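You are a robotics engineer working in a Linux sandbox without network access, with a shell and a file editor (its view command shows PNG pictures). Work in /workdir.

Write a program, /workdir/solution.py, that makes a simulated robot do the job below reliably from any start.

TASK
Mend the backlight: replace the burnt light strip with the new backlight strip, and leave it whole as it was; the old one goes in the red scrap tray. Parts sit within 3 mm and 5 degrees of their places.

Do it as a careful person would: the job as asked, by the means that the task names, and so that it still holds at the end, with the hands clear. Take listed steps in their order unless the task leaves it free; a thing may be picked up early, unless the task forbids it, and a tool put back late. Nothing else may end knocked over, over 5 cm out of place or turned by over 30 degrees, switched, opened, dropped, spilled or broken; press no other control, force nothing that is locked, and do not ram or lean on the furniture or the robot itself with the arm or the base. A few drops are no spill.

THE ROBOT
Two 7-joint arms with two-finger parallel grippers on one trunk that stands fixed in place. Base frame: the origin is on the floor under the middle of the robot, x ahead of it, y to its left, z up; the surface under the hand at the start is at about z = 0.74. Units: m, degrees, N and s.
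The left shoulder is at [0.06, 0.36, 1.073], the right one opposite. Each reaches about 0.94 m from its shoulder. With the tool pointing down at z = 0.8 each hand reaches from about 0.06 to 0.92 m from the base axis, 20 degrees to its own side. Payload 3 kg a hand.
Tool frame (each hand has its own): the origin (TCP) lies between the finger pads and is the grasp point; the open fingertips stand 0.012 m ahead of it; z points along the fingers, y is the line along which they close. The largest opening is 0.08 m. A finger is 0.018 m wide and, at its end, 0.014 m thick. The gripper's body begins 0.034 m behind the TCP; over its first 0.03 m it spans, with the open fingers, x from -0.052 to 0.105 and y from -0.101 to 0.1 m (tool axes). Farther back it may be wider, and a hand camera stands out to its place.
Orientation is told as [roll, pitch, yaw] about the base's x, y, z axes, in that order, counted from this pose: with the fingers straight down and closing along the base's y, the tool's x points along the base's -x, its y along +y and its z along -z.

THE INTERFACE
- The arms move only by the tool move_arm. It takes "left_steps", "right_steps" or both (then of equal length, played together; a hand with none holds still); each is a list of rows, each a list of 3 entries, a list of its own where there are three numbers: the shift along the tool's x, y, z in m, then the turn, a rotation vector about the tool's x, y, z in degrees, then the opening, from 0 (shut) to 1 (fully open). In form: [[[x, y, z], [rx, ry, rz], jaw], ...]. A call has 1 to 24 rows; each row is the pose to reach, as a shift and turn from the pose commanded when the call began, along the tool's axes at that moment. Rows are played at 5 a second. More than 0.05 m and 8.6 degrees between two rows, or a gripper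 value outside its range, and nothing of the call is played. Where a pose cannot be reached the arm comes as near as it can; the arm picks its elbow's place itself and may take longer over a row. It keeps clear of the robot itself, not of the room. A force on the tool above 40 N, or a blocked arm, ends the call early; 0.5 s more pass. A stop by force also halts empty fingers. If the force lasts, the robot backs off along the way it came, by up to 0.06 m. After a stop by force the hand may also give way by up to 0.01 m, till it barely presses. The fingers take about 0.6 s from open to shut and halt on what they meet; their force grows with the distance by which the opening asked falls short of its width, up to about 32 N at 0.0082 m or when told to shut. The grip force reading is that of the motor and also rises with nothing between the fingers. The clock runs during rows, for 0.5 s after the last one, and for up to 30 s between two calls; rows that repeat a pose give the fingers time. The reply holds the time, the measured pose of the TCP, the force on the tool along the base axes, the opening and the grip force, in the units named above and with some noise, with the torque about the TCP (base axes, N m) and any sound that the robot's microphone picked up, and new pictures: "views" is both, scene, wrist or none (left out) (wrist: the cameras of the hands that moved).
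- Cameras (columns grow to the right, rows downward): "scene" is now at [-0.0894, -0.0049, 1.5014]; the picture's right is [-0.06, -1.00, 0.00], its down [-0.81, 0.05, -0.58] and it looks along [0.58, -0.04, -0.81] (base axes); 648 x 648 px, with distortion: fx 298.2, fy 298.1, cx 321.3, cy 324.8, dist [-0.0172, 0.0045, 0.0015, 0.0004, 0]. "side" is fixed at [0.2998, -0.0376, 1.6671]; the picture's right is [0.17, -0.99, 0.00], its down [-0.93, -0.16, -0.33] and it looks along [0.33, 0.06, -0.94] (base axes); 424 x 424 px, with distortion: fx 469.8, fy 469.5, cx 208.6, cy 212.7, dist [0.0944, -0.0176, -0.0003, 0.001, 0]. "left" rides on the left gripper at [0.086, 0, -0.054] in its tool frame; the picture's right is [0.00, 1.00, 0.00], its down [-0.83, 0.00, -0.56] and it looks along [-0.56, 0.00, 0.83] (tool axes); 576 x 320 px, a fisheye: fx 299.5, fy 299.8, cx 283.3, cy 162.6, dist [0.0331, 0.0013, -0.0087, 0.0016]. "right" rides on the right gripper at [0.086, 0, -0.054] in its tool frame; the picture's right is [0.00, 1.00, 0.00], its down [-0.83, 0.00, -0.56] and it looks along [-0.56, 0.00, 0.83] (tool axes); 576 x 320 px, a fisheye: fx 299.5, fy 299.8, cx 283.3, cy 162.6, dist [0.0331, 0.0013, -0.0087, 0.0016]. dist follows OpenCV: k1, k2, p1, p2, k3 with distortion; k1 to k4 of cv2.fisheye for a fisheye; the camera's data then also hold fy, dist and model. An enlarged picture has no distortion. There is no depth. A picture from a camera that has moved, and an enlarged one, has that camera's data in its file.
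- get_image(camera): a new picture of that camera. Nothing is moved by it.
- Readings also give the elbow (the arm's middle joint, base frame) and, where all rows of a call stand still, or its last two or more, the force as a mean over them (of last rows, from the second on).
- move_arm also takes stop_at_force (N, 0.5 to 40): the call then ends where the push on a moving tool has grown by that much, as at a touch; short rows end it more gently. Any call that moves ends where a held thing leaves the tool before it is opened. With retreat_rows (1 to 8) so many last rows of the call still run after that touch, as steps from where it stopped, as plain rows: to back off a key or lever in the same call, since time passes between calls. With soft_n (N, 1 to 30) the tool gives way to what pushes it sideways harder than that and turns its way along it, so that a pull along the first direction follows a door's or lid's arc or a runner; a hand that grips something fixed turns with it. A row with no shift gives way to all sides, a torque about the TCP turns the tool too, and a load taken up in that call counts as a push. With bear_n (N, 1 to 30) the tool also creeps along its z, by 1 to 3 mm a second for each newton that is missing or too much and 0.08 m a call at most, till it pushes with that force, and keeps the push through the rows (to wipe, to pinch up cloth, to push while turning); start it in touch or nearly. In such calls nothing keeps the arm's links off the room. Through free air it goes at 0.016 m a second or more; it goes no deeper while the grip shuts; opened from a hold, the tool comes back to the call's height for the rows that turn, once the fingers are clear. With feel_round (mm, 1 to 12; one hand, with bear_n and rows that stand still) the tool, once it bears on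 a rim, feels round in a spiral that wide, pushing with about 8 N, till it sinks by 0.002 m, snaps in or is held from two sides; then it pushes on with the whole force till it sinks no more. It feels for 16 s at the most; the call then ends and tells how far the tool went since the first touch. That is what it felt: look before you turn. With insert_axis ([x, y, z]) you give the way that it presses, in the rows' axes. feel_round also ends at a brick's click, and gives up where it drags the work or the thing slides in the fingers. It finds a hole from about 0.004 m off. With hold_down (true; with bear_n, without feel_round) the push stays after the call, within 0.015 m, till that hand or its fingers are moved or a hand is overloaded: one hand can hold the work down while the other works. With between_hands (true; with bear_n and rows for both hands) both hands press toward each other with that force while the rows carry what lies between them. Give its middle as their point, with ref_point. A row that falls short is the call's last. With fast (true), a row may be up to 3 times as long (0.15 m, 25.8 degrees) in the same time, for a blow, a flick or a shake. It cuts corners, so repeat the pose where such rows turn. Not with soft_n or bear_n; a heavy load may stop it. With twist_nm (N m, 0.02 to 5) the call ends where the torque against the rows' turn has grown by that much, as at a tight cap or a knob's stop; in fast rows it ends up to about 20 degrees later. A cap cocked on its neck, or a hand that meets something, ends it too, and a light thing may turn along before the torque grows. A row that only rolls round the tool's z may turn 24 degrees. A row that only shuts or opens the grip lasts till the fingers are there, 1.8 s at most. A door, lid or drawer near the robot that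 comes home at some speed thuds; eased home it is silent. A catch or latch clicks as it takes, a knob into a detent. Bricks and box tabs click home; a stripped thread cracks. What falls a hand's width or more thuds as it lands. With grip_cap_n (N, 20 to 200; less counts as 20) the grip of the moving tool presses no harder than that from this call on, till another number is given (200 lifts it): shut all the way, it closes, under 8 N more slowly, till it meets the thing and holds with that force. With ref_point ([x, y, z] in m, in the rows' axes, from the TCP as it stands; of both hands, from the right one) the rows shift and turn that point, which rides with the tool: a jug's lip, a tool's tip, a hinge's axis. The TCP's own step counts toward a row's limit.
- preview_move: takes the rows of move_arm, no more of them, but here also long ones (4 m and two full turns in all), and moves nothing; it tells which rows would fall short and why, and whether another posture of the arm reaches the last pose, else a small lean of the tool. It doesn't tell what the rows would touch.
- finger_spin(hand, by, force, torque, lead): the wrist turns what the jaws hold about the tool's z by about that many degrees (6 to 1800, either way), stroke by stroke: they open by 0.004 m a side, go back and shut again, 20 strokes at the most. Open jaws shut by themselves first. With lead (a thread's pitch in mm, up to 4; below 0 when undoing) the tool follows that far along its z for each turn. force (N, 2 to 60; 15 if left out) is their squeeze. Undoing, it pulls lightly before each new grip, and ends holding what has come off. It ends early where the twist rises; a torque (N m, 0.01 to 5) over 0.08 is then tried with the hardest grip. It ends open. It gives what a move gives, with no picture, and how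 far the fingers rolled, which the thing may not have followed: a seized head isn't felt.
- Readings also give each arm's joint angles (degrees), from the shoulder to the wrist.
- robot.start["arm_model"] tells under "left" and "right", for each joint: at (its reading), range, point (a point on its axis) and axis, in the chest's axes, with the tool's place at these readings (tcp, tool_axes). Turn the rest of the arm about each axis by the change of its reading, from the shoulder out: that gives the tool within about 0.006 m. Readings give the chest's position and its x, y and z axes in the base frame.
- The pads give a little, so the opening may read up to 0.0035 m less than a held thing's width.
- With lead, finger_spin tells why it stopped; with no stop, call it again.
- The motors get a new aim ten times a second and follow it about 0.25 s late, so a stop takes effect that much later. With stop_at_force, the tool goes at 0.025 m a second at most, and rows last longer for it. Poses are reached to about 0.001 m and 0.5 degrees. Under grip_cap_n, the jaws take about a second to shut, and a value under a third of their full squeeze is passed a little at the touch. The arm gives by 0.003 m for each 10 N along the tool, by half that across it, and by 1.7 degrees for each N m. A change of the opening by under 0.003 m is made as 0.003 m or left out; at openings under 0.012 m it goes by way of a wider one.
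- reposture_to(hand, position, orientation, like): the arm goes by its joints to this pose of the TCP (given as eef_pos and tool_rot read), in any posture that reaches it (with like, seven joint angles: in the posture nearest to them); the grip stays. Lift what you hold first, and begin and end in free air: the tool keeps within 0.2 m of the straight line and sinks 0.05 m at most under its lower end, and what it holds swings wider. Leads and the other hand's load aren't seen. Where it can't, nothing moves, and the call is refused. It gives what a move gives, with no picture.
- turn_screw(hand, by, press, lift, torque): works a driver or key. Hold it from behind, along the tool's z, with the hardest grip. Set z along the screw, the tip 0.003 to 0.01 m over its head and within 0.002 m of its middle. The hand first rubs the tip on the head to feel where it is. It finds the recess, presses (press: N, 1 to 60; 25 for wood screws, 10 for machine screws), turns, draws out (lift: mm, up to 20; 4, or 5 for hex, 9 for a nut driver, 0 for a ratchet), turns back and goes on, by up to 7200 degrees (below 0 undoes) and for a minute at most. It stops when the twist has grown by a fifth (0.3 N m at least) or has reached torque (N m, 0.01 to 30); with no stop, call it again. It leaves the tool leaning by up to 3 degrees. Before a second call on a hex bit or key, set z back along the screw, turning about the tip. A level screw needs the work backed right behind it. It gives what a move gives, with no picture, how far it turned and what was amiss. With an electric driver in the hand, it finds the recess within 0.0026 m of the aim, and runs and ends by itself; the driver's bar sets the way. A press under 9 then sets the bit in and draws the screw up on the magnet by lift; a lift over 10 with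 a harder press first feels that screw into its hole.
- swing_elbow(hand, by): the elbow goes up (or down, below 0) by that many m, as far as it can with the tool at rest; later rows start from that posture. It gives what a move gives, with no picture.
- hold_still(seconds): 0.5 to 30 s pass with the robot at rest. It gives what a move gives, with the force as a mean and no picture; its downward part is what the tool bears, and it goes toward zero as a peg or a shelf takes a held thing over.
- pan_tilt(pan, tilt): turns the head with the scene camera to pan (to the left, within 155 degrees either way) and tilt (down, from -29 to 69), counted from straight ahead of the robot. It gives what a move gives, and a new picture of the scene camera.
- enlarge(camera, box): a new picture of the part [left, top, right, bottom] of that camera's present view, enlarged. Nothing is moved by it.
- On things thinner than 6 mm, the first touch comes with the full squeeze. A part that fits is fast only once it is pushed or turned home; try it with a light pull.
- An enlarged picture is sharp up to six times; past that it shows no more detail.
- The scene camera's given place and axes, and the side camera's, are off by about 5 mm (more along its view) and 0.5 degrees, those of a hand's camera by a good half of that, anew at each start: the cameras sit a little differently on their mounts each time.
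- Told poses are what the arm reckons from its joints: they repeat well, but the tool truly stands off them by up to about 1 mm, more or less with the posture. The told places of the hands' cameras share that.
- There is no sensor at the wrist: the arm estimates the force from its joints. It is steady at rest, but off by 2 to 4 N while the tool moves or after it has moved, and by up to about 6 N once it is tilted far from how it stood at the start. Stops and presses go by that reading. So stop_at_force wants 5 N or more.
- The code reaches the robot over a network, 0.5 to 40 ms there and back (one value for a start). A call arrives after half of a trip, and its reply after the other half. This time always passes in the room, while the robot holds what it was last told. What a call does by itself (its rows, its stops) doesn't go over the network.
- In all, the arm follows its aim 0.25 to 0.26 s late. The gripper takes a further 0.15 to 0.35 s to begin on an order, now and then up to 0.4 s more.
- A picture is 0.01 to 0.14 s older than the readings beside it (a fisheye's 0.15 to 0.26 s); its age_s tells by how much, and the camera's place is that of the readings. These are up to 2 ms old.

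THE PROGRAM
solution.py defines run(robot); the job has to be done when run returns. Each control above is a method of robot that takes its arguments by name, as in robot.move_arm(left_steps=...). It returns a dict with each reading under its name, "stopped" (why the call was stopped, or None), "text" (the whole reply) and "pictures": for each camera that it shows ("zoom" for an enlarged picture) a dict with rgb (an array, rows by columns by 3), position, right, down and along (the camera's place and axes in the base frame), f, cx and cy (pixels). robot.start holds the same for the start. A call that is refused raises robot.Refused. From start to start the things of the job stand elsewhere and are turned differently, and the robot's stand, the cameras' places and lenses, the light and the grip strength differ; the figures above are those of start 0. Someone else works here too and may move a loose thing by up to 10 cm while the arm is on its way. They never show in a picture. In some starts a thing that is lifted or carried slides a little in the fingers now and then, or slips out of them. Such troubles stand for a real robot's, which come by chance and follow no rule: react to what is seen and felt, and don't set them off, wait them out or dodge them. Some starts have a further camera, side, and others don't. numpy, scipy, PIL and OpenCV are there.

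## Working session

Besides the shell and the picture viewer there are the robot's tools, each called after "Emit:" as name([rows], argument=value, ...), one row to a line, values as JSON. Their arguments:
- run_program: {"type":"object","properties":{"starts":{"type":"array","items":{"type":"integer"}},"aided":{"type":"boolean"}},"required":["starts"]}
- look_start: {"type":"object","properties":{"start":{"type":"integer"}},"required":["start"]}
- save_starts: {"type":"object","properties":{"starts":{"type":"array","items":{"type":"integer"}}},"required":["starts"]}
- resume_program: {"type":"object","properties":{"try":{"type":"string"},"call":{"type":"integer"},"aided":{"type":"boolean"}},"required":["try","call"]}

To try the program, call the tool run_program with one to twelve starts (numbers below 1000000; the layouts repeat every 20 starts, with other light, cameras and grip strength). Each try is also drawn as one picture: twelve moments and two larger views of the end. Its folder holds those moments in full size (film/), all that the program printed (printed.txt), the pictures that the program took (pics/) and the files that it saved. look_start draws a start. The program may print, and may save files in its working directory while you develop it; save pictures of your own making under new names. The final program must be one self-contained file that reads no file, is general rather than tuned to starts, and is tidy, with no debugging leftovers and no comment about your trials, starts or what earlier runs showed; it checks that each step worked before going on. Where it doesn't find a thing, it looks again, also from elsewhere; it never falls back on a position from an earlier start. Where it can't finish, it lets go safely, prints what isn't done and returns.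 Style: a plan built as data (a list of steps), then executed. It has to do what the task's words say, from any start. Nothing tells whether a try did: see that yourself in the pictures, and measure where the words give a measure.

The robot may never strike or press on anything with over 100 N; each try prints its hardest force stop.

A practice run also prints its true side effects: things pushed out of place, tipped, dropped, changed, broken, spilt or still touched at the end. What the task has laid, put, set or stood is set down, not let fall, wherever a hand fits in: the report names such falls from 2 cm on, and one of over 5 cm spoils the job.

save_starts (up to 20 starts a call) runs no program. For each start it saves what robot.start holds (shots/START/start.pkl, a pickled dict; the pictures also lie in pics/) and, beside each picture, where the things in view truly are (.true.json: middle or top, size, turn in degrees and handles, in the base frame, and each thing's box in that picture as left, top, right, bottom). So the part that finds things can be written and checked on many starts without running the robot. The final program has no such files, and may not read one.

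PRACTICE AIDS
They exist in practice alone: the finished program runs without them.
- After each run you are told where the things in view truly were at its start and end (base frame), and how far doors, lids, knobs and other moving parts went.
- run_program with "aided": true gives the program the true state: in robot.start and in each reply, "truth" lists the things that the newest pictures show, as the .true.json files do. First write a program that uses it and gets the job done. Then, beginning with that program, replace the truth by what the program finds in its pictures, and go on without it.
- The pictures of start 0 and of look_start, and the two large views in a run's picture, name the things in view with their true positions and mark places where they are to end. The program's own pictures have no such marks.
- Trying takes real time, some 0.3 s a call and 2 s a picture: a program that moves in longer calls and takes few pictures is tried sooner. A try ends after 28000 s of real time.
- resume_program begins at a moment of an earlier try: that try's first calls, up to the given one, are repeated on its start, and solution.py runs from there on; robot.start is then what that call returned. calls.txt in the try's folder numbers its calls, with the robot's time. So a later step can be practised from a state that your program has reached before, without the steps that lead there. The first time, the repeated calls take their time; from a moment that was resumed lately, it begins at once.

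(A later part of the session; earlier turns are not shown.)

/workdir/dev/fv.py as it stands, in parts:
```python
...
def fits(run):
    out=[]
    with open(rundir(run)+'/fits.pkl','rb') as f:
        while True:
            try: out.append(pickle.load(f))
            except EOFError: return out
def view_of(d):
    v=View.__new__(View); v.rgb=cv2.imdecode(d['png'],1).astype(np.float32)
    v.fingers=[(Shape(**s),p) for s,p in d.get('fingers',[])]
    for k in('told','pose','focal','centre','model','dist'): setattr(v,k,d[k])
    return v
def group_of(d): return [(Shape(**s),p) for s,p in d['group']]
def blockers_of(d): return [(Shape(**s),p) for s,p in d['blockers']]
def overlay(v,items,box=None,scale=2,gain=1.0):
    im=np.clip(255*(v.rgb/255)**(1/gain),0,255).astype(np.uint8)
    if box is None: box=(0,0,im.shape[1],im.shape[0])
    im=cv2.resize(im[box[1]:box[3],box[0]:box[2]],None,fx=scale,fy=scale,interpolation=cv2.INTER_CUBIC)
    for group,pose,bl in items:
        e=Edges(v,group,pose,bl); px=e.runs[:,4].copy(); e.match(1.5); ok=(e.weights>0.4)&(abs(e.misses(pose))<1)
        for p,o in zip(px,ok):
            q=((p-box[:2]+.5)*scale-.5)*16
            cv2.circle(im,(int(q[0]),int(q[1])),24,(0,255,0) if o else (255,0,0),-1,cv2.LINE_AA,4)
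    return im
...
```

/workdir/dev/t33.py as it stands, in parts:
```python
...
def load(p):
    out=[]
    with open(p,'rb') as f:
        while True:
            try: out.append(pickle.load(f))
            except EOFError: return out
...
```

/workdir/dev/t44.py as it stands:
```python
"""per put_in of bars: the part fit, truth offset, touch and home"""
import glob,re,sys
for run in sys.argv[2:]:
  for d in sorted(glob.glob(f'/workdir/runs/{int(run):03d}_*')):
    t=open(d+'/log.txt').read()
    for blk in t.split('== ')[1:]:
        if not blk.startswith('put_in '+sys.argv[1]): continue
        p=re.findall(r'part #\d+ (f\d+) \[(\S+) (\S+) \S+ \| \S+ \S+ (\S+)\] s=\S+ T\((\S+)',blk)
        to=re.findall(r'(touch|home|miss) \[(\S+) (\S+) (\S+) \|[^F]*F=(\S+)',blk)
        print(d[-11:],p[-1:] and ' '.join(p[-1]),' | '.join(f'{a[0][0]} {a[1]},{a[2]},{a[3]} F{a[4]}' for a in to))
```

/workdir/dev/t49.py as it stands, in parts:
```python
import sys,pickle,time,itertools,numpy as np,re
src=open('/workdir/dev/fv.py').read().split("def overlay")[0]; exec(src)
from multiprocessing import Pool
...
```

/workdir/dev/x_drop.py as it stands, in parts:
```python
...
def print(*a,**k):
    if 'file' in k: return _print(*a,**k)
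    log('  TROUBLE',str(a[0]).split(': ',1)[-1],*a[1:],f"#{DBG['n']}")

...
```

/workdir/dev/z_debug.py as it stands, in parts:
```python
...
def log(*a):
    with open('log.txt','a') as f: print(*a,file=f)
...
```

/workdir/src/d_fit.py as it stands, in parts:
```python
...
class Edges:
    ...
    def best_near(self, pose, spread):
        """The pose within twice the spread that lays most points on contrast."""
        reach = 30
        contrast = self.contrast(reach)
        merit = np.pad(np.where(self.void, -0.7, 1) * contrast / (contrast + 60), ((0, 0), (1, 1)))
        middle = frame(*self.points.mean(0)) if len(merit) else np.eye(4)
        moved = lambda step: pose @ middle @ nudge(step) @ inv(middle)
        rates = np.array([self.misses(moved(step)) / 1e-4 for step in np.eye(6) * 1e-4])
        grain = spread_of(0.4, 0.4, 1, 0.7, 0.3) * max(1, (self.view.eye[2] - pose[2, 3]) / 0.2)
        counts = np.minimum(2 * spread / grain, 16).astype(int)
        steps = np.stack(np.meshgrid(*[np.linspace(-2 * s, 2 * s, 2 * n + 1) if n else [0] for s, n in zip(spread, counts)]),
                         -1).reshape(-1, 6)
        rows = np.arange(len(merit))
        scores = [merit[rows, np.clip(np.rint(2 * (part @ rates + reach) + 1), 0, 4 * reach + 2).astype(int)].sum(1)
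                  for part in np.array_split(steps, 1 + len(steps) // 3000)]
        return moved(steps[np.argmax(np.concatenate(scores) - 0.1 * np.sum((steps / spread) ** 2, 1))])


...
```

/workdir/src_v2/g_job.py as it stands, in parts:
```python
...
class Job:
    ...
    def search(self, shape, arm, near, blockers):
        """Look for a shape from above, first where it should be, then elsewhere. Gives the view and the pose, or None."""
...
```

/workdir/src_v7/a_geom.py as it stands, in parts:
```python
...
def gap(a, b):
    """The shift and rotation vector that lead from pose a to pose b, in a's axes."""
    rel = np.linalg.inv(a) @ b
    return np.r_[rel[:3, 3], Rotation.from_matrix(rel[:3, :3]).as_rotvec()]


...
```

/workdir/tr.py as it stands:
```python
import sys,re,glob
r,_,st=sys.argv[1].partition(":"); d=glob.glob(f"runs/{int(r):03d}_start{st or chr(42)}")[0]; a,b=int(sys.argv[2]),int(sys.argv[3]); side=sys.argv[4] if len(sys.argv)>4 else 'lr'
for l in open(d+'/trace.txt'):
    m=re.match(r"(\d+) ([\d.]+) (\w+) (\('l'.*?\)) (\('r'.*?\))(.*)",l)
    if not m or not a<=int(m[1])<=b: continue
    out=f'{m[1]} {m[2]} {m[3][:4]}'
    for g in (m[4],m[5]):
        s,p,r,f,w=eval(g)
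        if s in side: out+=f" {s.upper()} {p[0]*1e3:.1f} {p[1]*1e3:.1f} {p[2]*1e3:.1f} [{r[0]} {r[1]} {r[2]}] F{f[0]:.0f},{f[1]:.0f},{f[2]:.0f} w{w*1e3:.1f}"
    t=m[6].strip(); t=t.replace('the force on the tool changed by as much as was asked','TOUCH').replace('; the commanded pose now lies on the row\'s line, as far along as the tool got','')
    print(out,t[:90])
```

View /workdir/v/a.png

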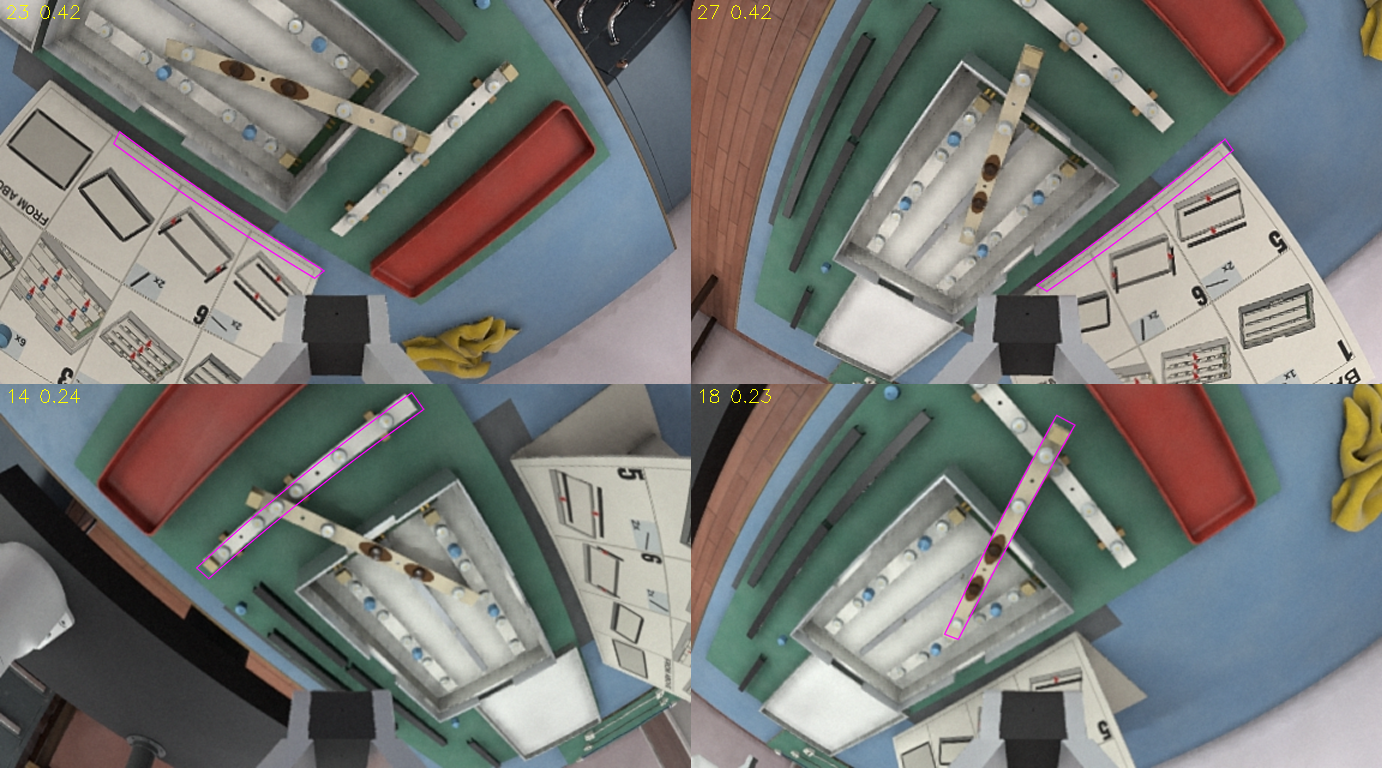

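```bash
cd /workdir && python lg.py 38 1 5 7 9 13 16 18 | sed -e 's/ | surve  | calib r | calib l | find_ //' -e 's/<GR [^>]*> //g' -e 's/<has to be laid straight first[^>]*>/<LS>/g' | cut -c1-2300
```

```text
##### runs/038_start1
 | -rrb <DROP across 0.99 [-105,-390,48] 0 #83 > <G [([-105,-389,0],0)> <TRUE [-104,-390,0] h 12 0.0 tilt 0 > | -lrb <DROP down 0.70 [-144,90,44] 0 #158 > <G [([-148,89,0],1)> <TRUE [-148,89,-1] h 12 -179.0 tilt 0 > | -nrb <#213 40Nl> <DROP down 0.35 [-143,-140,44] 0 #225 > <G [([-145,-140,0],1)> <TRUE [-145,-140,0] h 12 -89.0 tilt 0 > <#251 40Nr> | -frb <DROP down 0.68 [-182,-30,44] 0 #284 > <G [([-183,-30,0],0)> <TRUE [-182,-29,0] h 12 -90.0 tilt 0 > | -d <DROP diffuser across 0.54 [27,-227,79] 0 #324 > <G diffuser [([22,-193,33],0)> <TRUE diffuser [23,-195,0] h 79 -90.0 tilt 12 > | find_  <ROW 0 > | -lsp | -rsp | scrap bs | +ns t0.1 | +rsp t3.9 | +lsp t4.3 | +d <#567 left the tool> <row 5 (right hand): held thing left tool #567> <G diffuser [([37,-340,0],0)> <TRUE diffuser [38,-340,0] h 14 -90.0 tilt 0 > <#585 left the tool> <row 3 (right hand): held thing left tool #585> <G diffuser [([36,-340,0],0)> <TRUE diffuser [37,-340,0] h 14 -90.0 tilt 0 > t0.1 | +frb t1.7 | +nrb <ends do not show > <is not where it was. #679 > <G [([-143,-142,-1],0)> <TRUE [-143,-142,0] h 12 -90.0 tilt 0 > <DROP down 0.60 [-144,-140,44] 0 #705 > <G [([-145,-141,0],0)> <TRUE [-144,-141,0] h 12 -90.0 tilt 0 > t1.2 | +lrb <DROP across 0.94 [2,138,49] 90 #782 > <G [([3,139,29],90)> <TRUE [3,138,28] h 12 -90.0 tilt 0 > <DRAG F=6 to [3,115,30] > <had to be slid clear first. #801 > <G [([4,112,29],91)> <TRUE [4,112,28] h 12 -90.0 tilt 0 > t1.4 | +rrb t1.7 | finis  END 1256.0
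##### runs/038_start13
 | -rrb | -lrb | -nrb <DROP down 0.70 [-144,-140,44] 0 #166 > <G [([-144,-139,0],0)> <TRUE [-144,-141,0] h 12 -90.0 tilt 0 > | -frb | -d | find_  <ROW 0 > | -lsp | -rsp | scrap bs | +ns <DROP across 0.43 [-5,70,48] 30 #387 > <G [([-12,107,41],43)> <TRUE [-10,109,26] h 31 -45.0 tilt 6 > t-0.1 | +rsp t1.9 | +lsp t4.6 | +d <DROP diffuser across 0.83 [3,-20,78] 0 #518 > <G diffuser [([8,-66,40],0)> <TRUE diffuser [8,-67,41] h 14 -90.0 tilt 0 > t2.5 | +frb <DROP up 0.71 [-182,-29,49] 0 #587 > <G [([-181,-29,0],1)> <TRUE [-182,-29,0] h 12 -90.0 tilt 0 > <ends do not show > <is not where it was. #625 > <G [([-182,-31,0],0)> <TRUE [-182,-32,0] h 12 -90.0 tilt 0 > t2.0 | +nrb t2.2 | +lrb <DROP up 0.82 [-144,90,49] 0 #729 > <G [([-143,90,0],0)> <TRUE [-144,90,0] h 12 -180.0 tilt 0 > t2.0 | +rrb <DROP down 0.37 [5,-152,43] -90 #814 > t1.7 | finis  END 1181.7
##### runs/038_start16
 | -rrb | -lrb | -nrb | -frb | -d | find_  <ROW 0 > | -lsp | -rsp | scrap bs <DROP down 0.82 [-31,334,44] 90 #348 > <G [([-25,334,4],91)> <TRUE [-31,333,3] h 10 0.0 tilt 0 > | +ns <DROP across 0.45 [-6,69,49] 30 #400 > <G [([-10,96,32],43)> <TRUE [-9,97,7] h 53 -47.0 tilt 12 > t0.0 | +rsp t0.8 | +lsp t2.9 | +d t0.8 | +frb <DROP down 0.65 [90,0,43] 0 #563 > <#566 left the tool> <row 1 (right hand): held thing left tool #566> | +nrb t1.8 | +lrb t1.8 | +rrb <DROP across 0.79 [0,-138,50] -90 #660 > <G [([-8,-189,0],-82)> <TRUE [-5,-187,-1] h 12 98.0 tilt 180 > <DRAG F=3 to [-8,-200,-1] > <had to be slid clear first. #678 > <G [([-7,-190,0],-82)> <TRUE [-5,-190,-1] h 12 98.0 tilt 180 > <ends do not show > <is not where it was. #718 > <STOCK > <G [([-44,334,4],-90)> <TRUE [-38,333,3] h 10 0.0 tilt 0 > <G [([-106,-393,0],0)> <TRUE [-105,-393,-1] h 12 -180.0 tilt 180 > t9.5 t9.4 t8.5 t8.2 <ROLL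 #805 > <does not go into its seat. #821 > <G [([0,-11,29],-90)> <TRUE [0,-11,28] h 12 41.0 tilt 90 > t10.2 t10.7 t10.0 t10.0 <ROLL #901 > <does not go into its seat. #917 > <G [([1,-9,29],-90)> <TRUE [2,-8,28] h 12 -90.0 tilt 0 > t1.8 | finis  END 1306.4
##### runs/038_start18
 | -rrb | -lrb | -nrb | -frb <#202 40Nl> | -d | find_  <ROW 0 > | -lsp | -rsp | scrap bs | +ns t0.1 | +rsp t4.2 | +lsp t2.0 | +d t0.4 | +frb t1.8 | +nrb t2.7 | +lrb t2.7 | +rrb <#574 left the tool> <DROP across 0.76 [-35,-226,49] -59 #575 > <G [([-42,-269,0],-47)> <TRUE [-43,-269,0] h 12 -41.0 tilt 90 > t9.6 t9.6 t9.4 t9.9 <ROLL #656 > <does not go into its seat. #672 > <G [([3,5,29],-90)> <TRUE [3,5,29] h 12 -131.0 tilt 90 > t9.5 t9.2 t9.7 t9.3 <ROLL #752 > <does not go into its seat. #768 > <STOCK > <G [([-23,330,4],90)> <TRUE [-29,330,4] h 10 0.0 tilt 0 > <G [([1,-9,29],-90)> <TRUE [3,-7,29] h 12 90.0 tilt 180 > t7.0 t6.2 <#843 40Nr> t7.3 t7.5 <ROLL #869 > <does not go into its seat. #885 > <G [([3,-11,29],-90)> <TRUE [3,-11,29] h 12 -82.0 tilt 90 > t9.5 t10.4 t10.5 t9.9 <ROLL #965 > <does not go into its seat. #981 > <G [([3,-8,29],-90)> <TRUE [2,-8,29] h 12 -90.0 tilt 0 > t1.5 | finis  END 1381.4
##### runs/038_start5
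 | -rrb <#80 40Nl> <DROP down 0.56 [-105,-390,44] 0 #92 > <G [([-104,-391,0],0)> <TRUE [-104,-390,0] h 12 0.0 tilt 0 > | -lrb | -nrb | -frb | -d <DROP diffuser across 0.20 [14,-115,80] 0 #255 > <G diffuser [([12,-96,43],0)> <TRUE diffuser [12,-96,41] h 14 -90.0 tilt 0 > | find_  <ROW 0 > | -lsp | -rsp | scrap bs | +ns <DROP across 0.86 [0,0,49] 0 #409 > <G [([0,16,17],9)> <TRUE [2,16,4] h 38 -81.0 tilt 21 > t-0.0 | +rsp t3.8 | +lsp t3.5 | +d t0.8 | +frb <#568 40Nr> t-0.5 <#590 40Nr> | +nrb t2.0 | +lrb <is not where it was. #636 > <G [([-119,107,0],1)> <TRUE [-119,107,0] h 12 -179.0 tilt 0 > <DRAG F=7 to [-136,107,0] > <had to be slid clear first. #655 > <G [([-137,106,0],2)> <TRUE [-136,107,0] h 12 -179.0 tilt 0 > <DROP up 0.68 [-144,91,49] 0 #698 > <STOCK>  <G [([-145,87,0],1)> <TRUE [-144,87,0] h 12 -180.0 tilt 0 > t3.2 | +rrb t1.9 | finis  END 1160.9
##### runs/038_start7
 | -rrb | -lrb <DROP up 0.59 [2,151,49] 89 #130 > <G [([-3,155,41],89)> <TRUE [1,151,33] h 12 -90.0 tilt 0 > | -nrb <#206 40Nl> | -frb | -d | find_  <ROW 0 > | -lsp | -rsp | scrap bs <DROP down 0.95 [-33,333,44] 90 #383 > <G [([-27,333,4],91)> <TRUE [-34,333,4] h 10 1.0 tilt 0 > | +ns t-0.2 | +rsp t2.9 | +lsp t2.6 | +d <DROP diffuser down 0.78 [1,-1,59] -1 #525 > <G diffuser [([2,-4,34],-1)> <TRUE diffuser [2,-4,27] h 28 -91.0 tilt 3 > t0.4 | +frb <DROP up 0.69 [-181,-29,50] 0 #596 > <G [([-181,-30,0],0)> <TRUE [-181,-29,0] h 12 -90.0 tilt 0 > t2.0 | +nrb t1.8 | +lrb t1.6 | +rrb <DROP down 0.90 [1,-152,43] -91 #740 > t1.7 | finis  END 1094.2
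##### runs/038_start9
 | -rrb <#81 40Nl> | -lrb | -nrb | -frb | -d <DROP diffuser down 0.85 [40,-340,45] 0 #243 > <G diffuser [([39,-342,-1],0)> <TRUE diffuser [39,-341,-1] h 14 -90.0 tilt 0 > | find_  <ROW 0 > | -lsp | -rsp | scrap bs | +ns <DROP across 0.98 [1,-1,48] 0 #395 > <G [([-5,14,9],1)> <TRUE [-13,2,9] h 10 -90.0 tilt 0 > <something is in way of gripping . #435 > <G [([-12,9,9],1)> <TRUE [-13,2,9] h 10 -90.0 tilt 0 > t-0.4 | +rsp t3.2 | +lsp t3.8 | +d <DROP diffuser across 0.16 [29,-247,79] 0 #569 > <G diffuser [([31,-288,22],0)> <TRUE diffuser [32,-287,-1] h 57 -90.0 tilt 8 > t0.6 | +frb t1.9 | +nrb t3.6 | +lrb t1.2 | +rrb t2.0 | finis  END 1109.8
```

```bash
cd /workdir && python tr.py 38:16 559 574 r | cut -c1-150; sed -n '/== put_in far/,/== put_in near/p' runs/038_start16/log.txt | cut -c1-200;  python tr.py 38:5 564 594 r | cut -c1-130
```

```text
559 792.0 hold R 673.8 -141.7 810.5 [-0.1 -1.4 89.9] F-1,-2,3 w11.6 [0.2581, 0.479, 1.304] [0.351, -0.4348, 1.2019]
560 792.0 get_ R 673.8 -141.7 810.5 [-0.1 -1.4 89.9] F-1,-2,3 w11.6 taken [0.2581, 0.479, 1.304] [0.351, -0.4348, 1.2019]
561 793.0 move R 687.7 -140.0 808.7 [0.0 -1.4 90.5] F-1,-1,1 w11.6 [0.2581, 0.479, 1.304] [0.356, -0.4281, 1.193]
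562 794.8 move R 687.7 -140.6 804.2 [-0.1 -1.4 90.4] F-2,0,3 w19.8 [0.2581, 0.479, 1.304] [0.3571, -0.4281, 1.191]
563 796.1 move R 687.7 -140.6 804.2 [-0.1 -1.4 90.4] F-1,0,3 w11.2 [0.2581, 0.479, 1.304] [0.3571, -0.4281, 1.191]
564 797.6 hold R 687.7 -140.6 804.2 [-0.1 -1.4 90.4] F-1,-0,3 w11.2 [0.2581, 0.479, 1.304] [0.3571, -0.4281, 1.191]
565 798.6 move R 687.7 -140.6 804.2 [-0.1 -1.4 90.4] F-1,0,3 w11.2 [0.2581, 0.479, 1.304] [0.3571, -0.4281, 1.191]
566 799.2 move R 687.7 -140.7 810.8 [-0.1 -1.4 90.4] F-0,-1,3 w0.0 heard: snap | stopped in row 1 (right hand): the held thing left the tool; the comm
567 800.7 hold R 687.8 -140.6 810.7 [-0.1 -1.4 90.4] F-0,-1,2 w0.0 [0.2581, 0.479, 1.304] [0.355, -0.429, 1.1949]
568 802.7 move R 688.1 -140.6 803.9 [-0.1 -1.4 90.4] F-0,-0,3 w0.0 stopped in row 7 (right hand): TOUCH [0.2581, 0.479, 1.304] [0.3569, -0.4281, 1.191
569 804.0 move R 688.1 -140.6 803.9 [-0.1 -1.4 90.4] F-0,0,3 w24.1 [0.2581, 0.479, 1.304] [0.3569, -0.4281, 1.191]
570 804.9 move R 687.7 -140.6 833.9 [-0.1 -1.4 90.4] F0,-1,1 w24.1 [0.2581, 0.479, 1.304] [0.3491, -0.429, 1.2081]
571 805.8 move R 687.8 -140.5 833.7 [-0.1 -1.4 90.4] F0,-1,1 w24.1 [0.2581, 0.479, 1.304] [0.3491, -0.429, 1.2081]
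572 806.7 move R 687.8 -140.5 833.7 [-0.1 -1.4 90.4] F0,-1,1 w24.1 [0.2581, 0.479, 1.304] [0.3491, -0.429, 1.2081]
573 809.0 move R 577.1 -460.4 918.5 [-0.1 0.0 90.2] F0,-1,1 w24.1 [0.2581, 0.479, 1.304] [0.1579, -0.552, 1.3179]
574 810.0 repo R 577.7 -460.3 918.4 [0.1 0.2 90.2] F-1,0,2 w24.1 [0.2581, 0.479, 1.304] [0.1549, -0.571, 1.303]
== put_in far rim bar #542 t=772.7
  pan r #546 f117 [-0.2 -0.1 0.1 | 0.00 0.00 0.05] s=1.00/85 
  part #550 f118 [0.4 -0.5 -0.0 | 0.02 0.00 -0.19] s=0.93/70 T(-0,0,-0 yaw 0 tilt 0) w=24.1
  hold #557 f119 [-0.3 -0.2 -0.4 | -1.41 -0.01 0.01] T(1,0,-0 yaw 0 tilt 0) w=11.6 
  hold #560 f121 [-0.3 -0.2 -0.3 | -1.36 -0.01 0.06] T(0,-0,-5 yaw 0 tilt 2) w=11.6 
  pan r #560 f123 [0.1 -0.0 0.3 | 0.01 0.01 0.19] s=1.00/24 T(1,0,-1 yaw -0 tilt 0)
  DROP far rim bar down 0.65 [90, 0, 43] 0 #563
  TROUBLE dropped. #563
  #566 t=799.2 heard: snap | stopped in row 1 (right hand): the held thing left the tool; the commanded pose is now the measured one
  TROUBLE stopped in row 1 (right hand): the held thing left the tool; the commanded pose is now the measured one. #566
  let go z=42.4
== put_in near rim bar #574 t=810.0
564 847.6 hold R 364.2 -250.0 820.6 [0.1 -0.1 90.1] F0,-2,0 w24.0 [0.2332, 0.4949, 1.3149] [0.159, -0.403, 1.381]
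565 847.6 get_ R 364.2 -250.0 820.6 [0.1 -0.1 90.1] F0,-2,0 w24.0 taken [0.2332, 0.4949, 1.3149] [0.159, -0.403, 1.381]
566 848.8 move R 364.6 -169.5 809.4 [0.0 0.2 89.7] F2,-2,-0 w24.0 [0.2332, 0.4949, 1.3149] [0.2041, -0.38, 1.366]
567 849.5 move R 364.5 -169.8 782.8 [-0.1 0.2 89.8] F2,-0,-0 w24.0 [0.2332, 0.4949, 1.3149] [0.2369, -0.3801, 1.3459]
568 851.4 move R 365.1 -170.2 760.3 [0.0 0.1 89.8] F2,-0,-0 w24.0 stopped in row 5 (right hand): the force on the tool passed its 
569 852.7 move R 365.1 -170.3 760.3 [0.0 0.1 89.8] F1,-0,-0 w11.7 [0.2332, 0.4949, 1.3149] [0.2618, -0.379, 1.3289]
570 854.2 move R 365.2 -170.6 808.8 [0.0 0.1 89.7] F1,0,-3 w11.7 [0.2332, 0.4949, 1.3149] [0.203, -0.3761, 1.366]
571 855.4 hold R 365.2 -170.4 808.9 [0.0 0.1 89.8] F1,0,-3 w11.7 [0.2332, 0.4949, 1.3149] [0.203, -0.3761, 1.366]
572 855.4 get_ R 365.2 -170.4 808.9 [0.0 0.1 89.8] F1,0,-3 w11.7 taken [0.2332, 0.4949, 1.3149] [0.203, -0.3761, 1.366]
573 858.8 move R 625.0 -138.1 809.3 [0.2 -1.3 89.9] F-1,-2,-2 w11.7 [0.2332, 0.4949, 1.3149] [0.3261, -0.4021, 1.2571]
574 859.9 hold R 625.3 -138.2 809.3 [0.2 -1.3 89.9] F-1,-2,-2 w11.7 [0.2332, 0.4949, 1.3149] [0.3261, -0.4021, 1.2571]
575 859.9 get_ R 625.3 -138.2 809.3 [0.2 -1.3 89.9] F-1,-2,-2 w11.7 taken [0.2332, 0.4949, 1.3149] [0.3261, -0.4021, 1.2571]
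576 860.9 move R 639.0 -138.1 807.5 [0.2 -1.3 89.9] F-0,-1,-1 w11.7 [0.2332, 0.4949, 1.3149] [0.332, -0.4, 1.2491]
577 861.9 move R 638.9 -138.1 802.2 [0.2 -1.3 89.9] F1,0,1 w11.7 [0.2332, 0.4949, 1.3149] [0.3338, -0.399, 1.2461]
578 864.8 move R 639.0 -138.0 790.8 [-0.1 -0.6 90.0] F1,-2,2 w11.7 stopped in row 10 (right hand): TOUCH [0.2332, 0.4949, 1.3149] 
579 865.7 move R 639.1 -138.1 790.7 [-0.2 -0.8 90.0] F0,-2,3 w11.7 [0.2332, 0.4949, 1.3149] [0.3392, -0.399, 1.239]
580 866.7 move R 639.1 -138.1 790.7 [-0.2 -0.8 90.0] F-1,-2,8 w11.7 [0.2332, 0.4949, 1.3149] [0.3392, -0.399, 1.239]
581 867.6 move R 639.1 -138.1 790.6 [-0.3 -0.8 90.0] F-2,-3,10 w11.7 [0.2332, 0.4949, 1.3149] [0.3392, -0.399, 1.239]
582 868.5 move R 639.2 -138.1 790.6 [-0.4 -0.8 90.0] F-3,-4,14 w11.7 [0.2332, 0.4949, 1.3149] [0.3392, -0.399, 1.239]
583 869.5 move R 639.2 -138.0 790.6 [-0.4 -0.8 90.0] F-4,-4,16 w11.7 [0.2332, 0.4949, 1.3149] [0.3392, -0.399, 1.239]
584 870.4 move R 639.3 -138.0 790.5 [-0.6 -0.8 90.0] F-3,-4,20 w11.7 [0.2332, 0.4949, 1.3149] [0.3392, -0.399, 1.239]
585 871.4 move R 639.3 -138.0 790.5 [-0.6 -0.8 90.0] F-4,-5,22 w11.7 [0.2332, 0.4949, 1.3149] [0.3392, -0.399, 1.239]
586 872.3 move R 639.4 -137.9 790.5 [-0.7 -0.8 90.0] F-6,-6,27 w11.7 [0.2332, 0.4949, 1.3149] [0.3392, -0.399, 1.239]
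587 873.2 move R 639.5 -137.9 790.5 [-0.7 -0.8 90.0] F-7,-6,29 w11.7 [0.2332, 0.4949, 1.3149] [0.3392, -0.399, 1.239]
588 874.2 move R 639.7 -137.8 790.4 [-0.8 -0.9 90.0] F-8,-7,33 w11.7 [0.2332, 0.4949, 1.3149] [0.3392, -0.399, 1.239]
589 875.1 move R 639.9 -137.7 790.4 [-0.8 -0.9 90.0] F-9,-8,36 w11.7 [0.2332, 0.4949, 1.3149] [0.339, -0.398, 1.2392]
590 876.0 move R 640.8 -137.8 790.4 [-0.9 -0.9 89.9] F-2,-3,5 w11.7 stopped in row 2 (right hand): the force on the tool passed it
591 877.0 move R 640.8 -137.8 790.4 [-0.9 -0.9 89.9] F-1,-2,4 w11.7 [0.2332, 0.4949, 1.3149] [0.3379, -0.398, 1.24]
592 877.9 move R 640.7 -136.4 790.6 [-0.9 -0.8 89.9] F-1,-4,4 w11.7 [0.2332, 0.4949, 1.3149] [0.3389, -0.3971, 1.239]
593 879.2 move R 640.6 -138.4 790.6 [-1.0 -0.9 89.9] F-1,0,4 w11.7 [0.2332, 0.4949, 1.3149] [0.3379, -0.398, 1.2401]
594 880.8 move R 640.6 -134.3 790.7 [-0.9 -0.8 89.9] F-2,-5,4 w11.7 [0.2332, 0.4949, 1.3149] [0.3388, -0.396, 1.2389]
```

```bash
cd /workdir && sed -n '/== put_in far/,/== put_in near/p' runs/038_start5/log.txt | cut -c1-160;  python tr.py 38:5 594 599 r | cut -c1-130; sed -n '/== set_aside far/,/== set_aside diff/p' runs/038_start5/log.txt | cut -c1-160; python dev/t44.py far 38 | cut -c1-150;  python dev/t44.py near 38 | cut -c1-150
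```

```text
== put_in far rim bar #557 t=839.4
  pan r #561 f155 [0.0 3.4 0.2 | -0.01 -0.01 0.11] s=0.99/86 
  part #565 f156 [0.3 -0.1 -0.0 | 0.01 0.00 -0.22] s=0.93/70 T(-1,-0,0 yaw 0 tilt 0) w=24.0
  #568 t=851.4 stopped in row 5 (right hand): the force on the tool passed its limit at 40 N (the readings are from after the stop); the commanded pose is now t
  hold #572 f157 [-0.0 0.3 0.2 | -1.35 -0.00 0.08] T(-0,0,-0 yaw 0 tilt 0) w=11.7 
  hold #575 f159 [0.0 0.3 0.3 | -1.30 -0.00 0.07] T(-0,-0,-2 yaw 0 tilt 1) w=11.7 
  pan r #575 f161 [-0.7 -0.0 0.5 | 0.01 0.01 0.38] s=0.96/25 T(1,-3,-0 yaw -0 tilt 0)
  touch [0.5 -0.2 -0.5 | -0.70 -0.10 -0.17] F=2
  #590 t=876.0 stopped in row 2 (right hand): the force on the tool passed its limit at 43 N (the readings are from after the stop); the commanded pose is now t
  #595 t=882.5 heard: snap
  home [1.5 -3.1 -0.4 | -0.40 -0.40 -0.18] F=3
  let go z=30.9
== put_in near rim bar #598 t=886.0
594 880.8 move R 640.6 -134.3 790.7 [-0.9 -0.8 89.9] F-2,-5,4 w11.7 [0.2332, 0.4949, 1.3149] [0.3388, -0.396, 1.2389]
595 882.5 move R 640.0 -141.0 790.9 [-0.4 -0.9 90.0] F-2,0,3 w11.7 heard: snap [0.2332, 0.4949, 1.3149] [0.3379, -0.3999, 1.24]
596 883.3 move R 640.0 -141.0 790.9 [-0.4 -0.9 90.0] F-2,0,3 w11.7 [0.2332, 0.4949, 1.3149] [0.3379, -0.3999, 1.24]
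597 885.0 move R 639.9 -141.0 790.9 [-0.3 -0.9 90.0] F-0,-2,-0 w23.5 [0.2332, 0.4949, 1.3149] [0.3379, -0.3999, 1.24]
598 886.0 move R 641.0 -142.6 820.4 [-0.9 -0.9 89.9] F1,-0,-3 w23.5 [0.2332, 0.4949, 1.3149] [0.3261, -0.4019, 1.2581]
599 886.7 move R 640.7 -142.7 831.6 [-0.8 -0.9 89.9] F1,-1,-2 w23.5 [0.2332, 0.4949, 1.3149] [0.3209, -0.402, 1.264]
== set_aside far rim bar #197 t=348.1
  pan r #201 f72 [0.1 -0.4 0.5 | -0.00 -0.03 0.13] s=0.88/119 T(0,1,-0 yaw -0 tilt 0)
  #227 t=386.3 heard: pop
  PULL far rim bar max 17 last [(17, 20, 1.3), (17, 22, 1.4)] n 7
  hold #234 f73 [0.2 64.7 0.1 | -0.32 0.00 -0.15] T(-1,-0,0 yaw 0 tilt 0) w=11.7 
  hold #237 f75 [0.1 64.7 0.1 | -0.43 0.00 -0.11] T(-1,-0,-2 yaw 0 tilt 0) w=11.7 
  let go z=1.7
== set_aside diffuser #242 t=405.5
/038_start1 f138 1.7 -0.1 -0.70 -1,-1,-0 t 0.7,0.3,1.7 F2 | h 0.5,0.4,0.3 F11
038_start13 f167 0.6 -0.1 -0.32 -0,-0,-0 t 0.2,0.0,2.0 F3 | h 0.3,-0.4,0.3 F19
038_start16 f118 0.4 -0.5 -0.19 -0,0,-0 
038_start18 f93 0.3 -0.0 -0.08 -1,-1,-0 t 0.3,-0.6,1.8 F2 | h 0.4,-0.6,0.2 F24
/038_start5 f156 0.3 -0.1 -0.22 -1,-0,0 t 0.5,-0.2,-0.5 F2 | h 1.5,-3.1,-0.4 F3
/038_start7 f166 0.9 -0.3 -0.40 -0,0,-0 t 0.5,-0.2,2.0 F1 | h 0.5,-0.4,0.2 F15
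/038_start9 f185 0.4 0.2 -0.29 -0,0,-1 t 0.4,-0.4,1.9 F2 | h 0.2,0.1,0.4 F20
/038_start1 f161 0.6 0.0 -0.48 -1,3,-0 t 0.4,-1.0,1.2 F3 | h 0.7,-1.1,-0.4 F21
038_start13 f174 0.8 -0.1 -0.26 -0,0,-0 t 0.2,0.3,2.2 F3 | h 0.1,0.6,0.3 F15
038_start16 f125 0.4 0.4 -0.43 1,-0,-0 t 0.6,-0.3,1.8 F3 | h 0.3,0.4,0.3 F27
038_start18 f100 0.4 0.0 -0.14 -0,-0,-0 t -0.5,-0.5,2.7 F3 | h -0.2,-0.1,1.2 F14
/038_start5 f163 -0.1 0.2 -0.21 -1,1,0 t 0.5,-0.0,2.0 F1 | h 0.3,-0.5,0.3 F15
/038_start7 f173 0.4 -0.5 -0.16 -0,-0,-0 t 0.2,-0.4,1.8 F1 | h 0.1,-0.6,0.2 F19
/038_start9 f192 0.4 0.5 -0.27 -0,-1,-1 t 0.3,0.1,3.6 F1 | h 0.2,0.4,0.3 F28
```

```bash
cd /workdir && python dev/fv.py 38:5 155 162; python - <<'EOF'
import glob,re
import numpy as np
rows=[]
for d in sorted(glob.glob('/workdir/runs/0[23]*_*')):
    if int(d.split('/')[-1][:3])<29: continue
    t=open(d+'/log.txt').read()
    for blk in t.split('== ')[1:]:
        if blk.startswith('put_in far') or blk.startswith('put_in near') or blk.startswith('set_aside diff'):
            m=re.search(r'  pan r #\d+ (f\d+) \[(\S+) (\S+) \S+ \| \S+ \S+ (\S+)\] s=(\S+)/(\d+) ?(T\([^ ]*)?',blk)
            if m: rows.append((d[-11:],blk[:12],*m.groups()))
print(len(rows))
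for r in rows:
    if max(abs(float(r[3])),abs(float(r[4])))>1.8: print(r)
EOF
```

```text
122
('029_start23', 'put_in far r', 'f59', '-0.5', '3.8', '0.11', '0.99', '92', 'T(1,-4,0')
('029_start23', 'put_in near ', 'f76', '1.3', '3.0', '-0.13', '0.95', '124', 'T(1,-5,0')
('029_start26', 'put_in near ', 'f66', '0.4', '2.0', '0.21', '1.00', '122', None)
('/034_start0', 'set_aside di', 'f41', '3.4', '-2.0', '0.49', '0.84', '86', 'T(-2,5,-0')
('/034_start2', 'put_in far r', 'f148', '-0.1', '3.2', '0.16', '0.99', '86', None)
('/034_start3', 'put_in near ', 'f321', '0.3', '3.9', '-0.00', '0.99', '88', 'T(-1,-3,-0')
('/038_start5', 'put_in far r', 'f155', '0.0', '3.4', '0.11', '0.99', '86', None)
('/038_start5', 'put_in near ', 'f162', '1.4', '-2.8', '-0.36', '0.99', '120', None)
```

View /workdir/v/a.png

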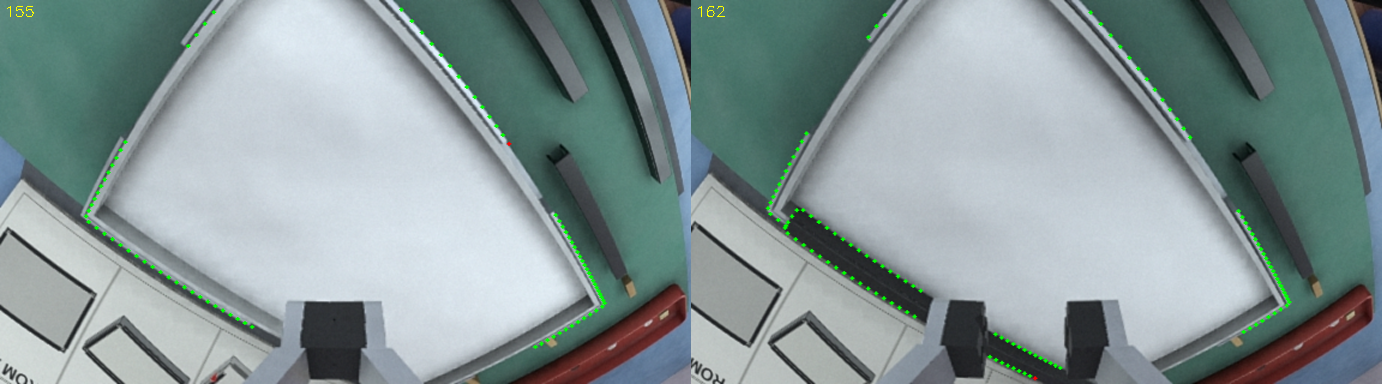

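```bash
cd /workdir && cat > dev/t50.py <<'EOF'
import sys,pickle,glob,numpy as np
from multiprocessing import Pool
src=open('/workdir/dev/fv.py').read().split("def overlay")[0]; exec(src)
cv2.setNumThreads(1)
code=''.join(open(f).read() for f in sorted(glob.glob('/workdir/src/[a-d]*.py')))
Ws=(0.7,1.0,1.4); Gs=[]
for w in Ws:
    g={}; assert 'np.where(self.void, -0.7, 1)' in code; exec(code.replace('np.where(self.void, -0.7, 1)',f'np.where(self.void, -{w}, 1)'),g); Gs.append(g)
def one(d):
    out=[]
    with open(d+'/fits.pkl','rb') as f:
        k=-1
        while True:
            try: e=pickle.load(f); k+=1
            except EOFError: return out
            if not e['group'][0][0]['voids'] or abs(e['spread'][0]-.003)>1e-6 or e['support']<.6: continue
            if len(e['group'])>1 and k%3: continue
            v=view_of(e); gr=group_of(e); bl=blockers_of(e)
            rs=[g['fit'](v,gr,e['guess'],e['spread'],bl) for g in Gs]
            out.append((d[-11:],k,len(gr),[np.r_[gap(e['guess'],p)[:2]*1e3,s] for p,s in rs]))
ds=[d for r in (29,33,34,38) for d in sorted(glob.glob(f'/workdir/runs/{r:03d}_*'))]
with Pool(2) as p: R=[r for x in p.map(one,ds,1) for r in x]
print(len(R))
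for n,k,c,rs in R:
    a=np.array(rs)
    if np.ptp(a[:,:2],axis=0).max()>.7 or abs(a[:,:2]).max()>2.5: print(n,k,c,np.round(a,1).tolist())
EOF
time OMP_NUM_THREADS=1 OPENBLAS_NUM_THREADS=1 timeout 560 python dev/t50.py
```

```text
339
029_start17 83 1 [[2.8, 2.3, 0.7], [2.8, 2.3, 0.7], [2.8, 2.3, 0.7]]
029_start22 67 1 [[-3.6, 2.0, 0.6], [-3.6, 2.0, 0.6], [-3.6, 2.0, 0.6]]
029_start22 69 1 [[-5.9, 2.0, 0.6], [-5.9, 2.0, 0.6], [-5.9, 2.0, 0.6]]
029_start22 71 1 [[-3.7, 2.0, 0.7], [-3.7, 2.0, 0.7], [-3.7, 2.0, 0.7]]
029_start23 59 1 [[-0.5, 3.8, 1.0], [-0.5, 3.8, 1.0], [-0.5, 0.5, 0.9]]
029_start23 102 2 [[0.5, -3.1, 1.0], [0.5, -3.1, 1.0], [0.5, -3.1, 1.0]]
033_start36 15 4 [[0.7, -2.5, 0.9], [0.7, -2.5, 0.9], [0.7, -2.5, 0.9]]
/034_start0 15 4 [[-2.7, 0.9, 1.0], [-2.7, 0.9, 1.0], [-2.7, 0.9, 1.0]]
/034_start0 27 3 [[2.8, -3.3, 1.0], [2.8, -3.3, 1.0], [2.8, -3.3, 1.0]]
/034_start0 41 1 [[3.4, -2.0, 0.8], [3.4, -2.0, 0.8], [3.4, -2.0, 0.8]]
/034_start2 148 1 [[-0.1, 3.2, 1.0], [-0.1, 3.2, 1.0], [-0.1, -0.1, 1.0]]
/034_start2 174 1 [[0.4, -3.3, 1.0], [0.4, -3.3, 1.0], [0.4, -3.3, 1.0]]
/034_start2 184 1 [[0.4, 3.4, 1.0], [0.4, 3.4, 1.0], [0.4, 3.4, 1.0]]
/034_start2 200 1 [[-0.2, 0.1, 1.0], [-0.3, -3.2, 1.0], [-0.3, -3.2, 1.0]]
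/034_start2 209 1 [[0.1, -0.0, 1.0], [0.0, -3.3, 1.0], [0.0, -3.3, 1.0]]
/034_start2 228 1 [[-0.0, 0.1, 1.0], [-0.1, -3.2, 1.0], [-0.0, 0.1, 1.0]]
/034_start2 237 2 [[0.8, -5.2, 1.0], [0.8, -5.2, 1.0], [0.8, -5.2, 1.0]]
/034_start2 321 2 [[4.5, -0.4, 1.0], [4.5, -0.4, 1.0], [4.5, -0.4, 1.0]]
/034_start3 321 1 [[0.3, 3.9, 1.0], [0.3, 3.9, 1.0], [0.3, 3.9, 1.0]]
038_start13 189 3 [[0.5, -0.1, 1.0], [0.5, -0.1, 1.0], [0.6, -3.9, 0.9]]
/038_start5 155 1 [[0.0, 3.4, 1.0], [0.0, 3.4, 1.0], [0.0, -2.8, 0.8]]
/038_start5 162 2 [[1.4, -2.8, 1.0], [1.4, -2.8, 1.0], [1.4, -2.8, 1.0]]
real	0m51.043s
user	1m35.915s
sys	0m3.109s
```

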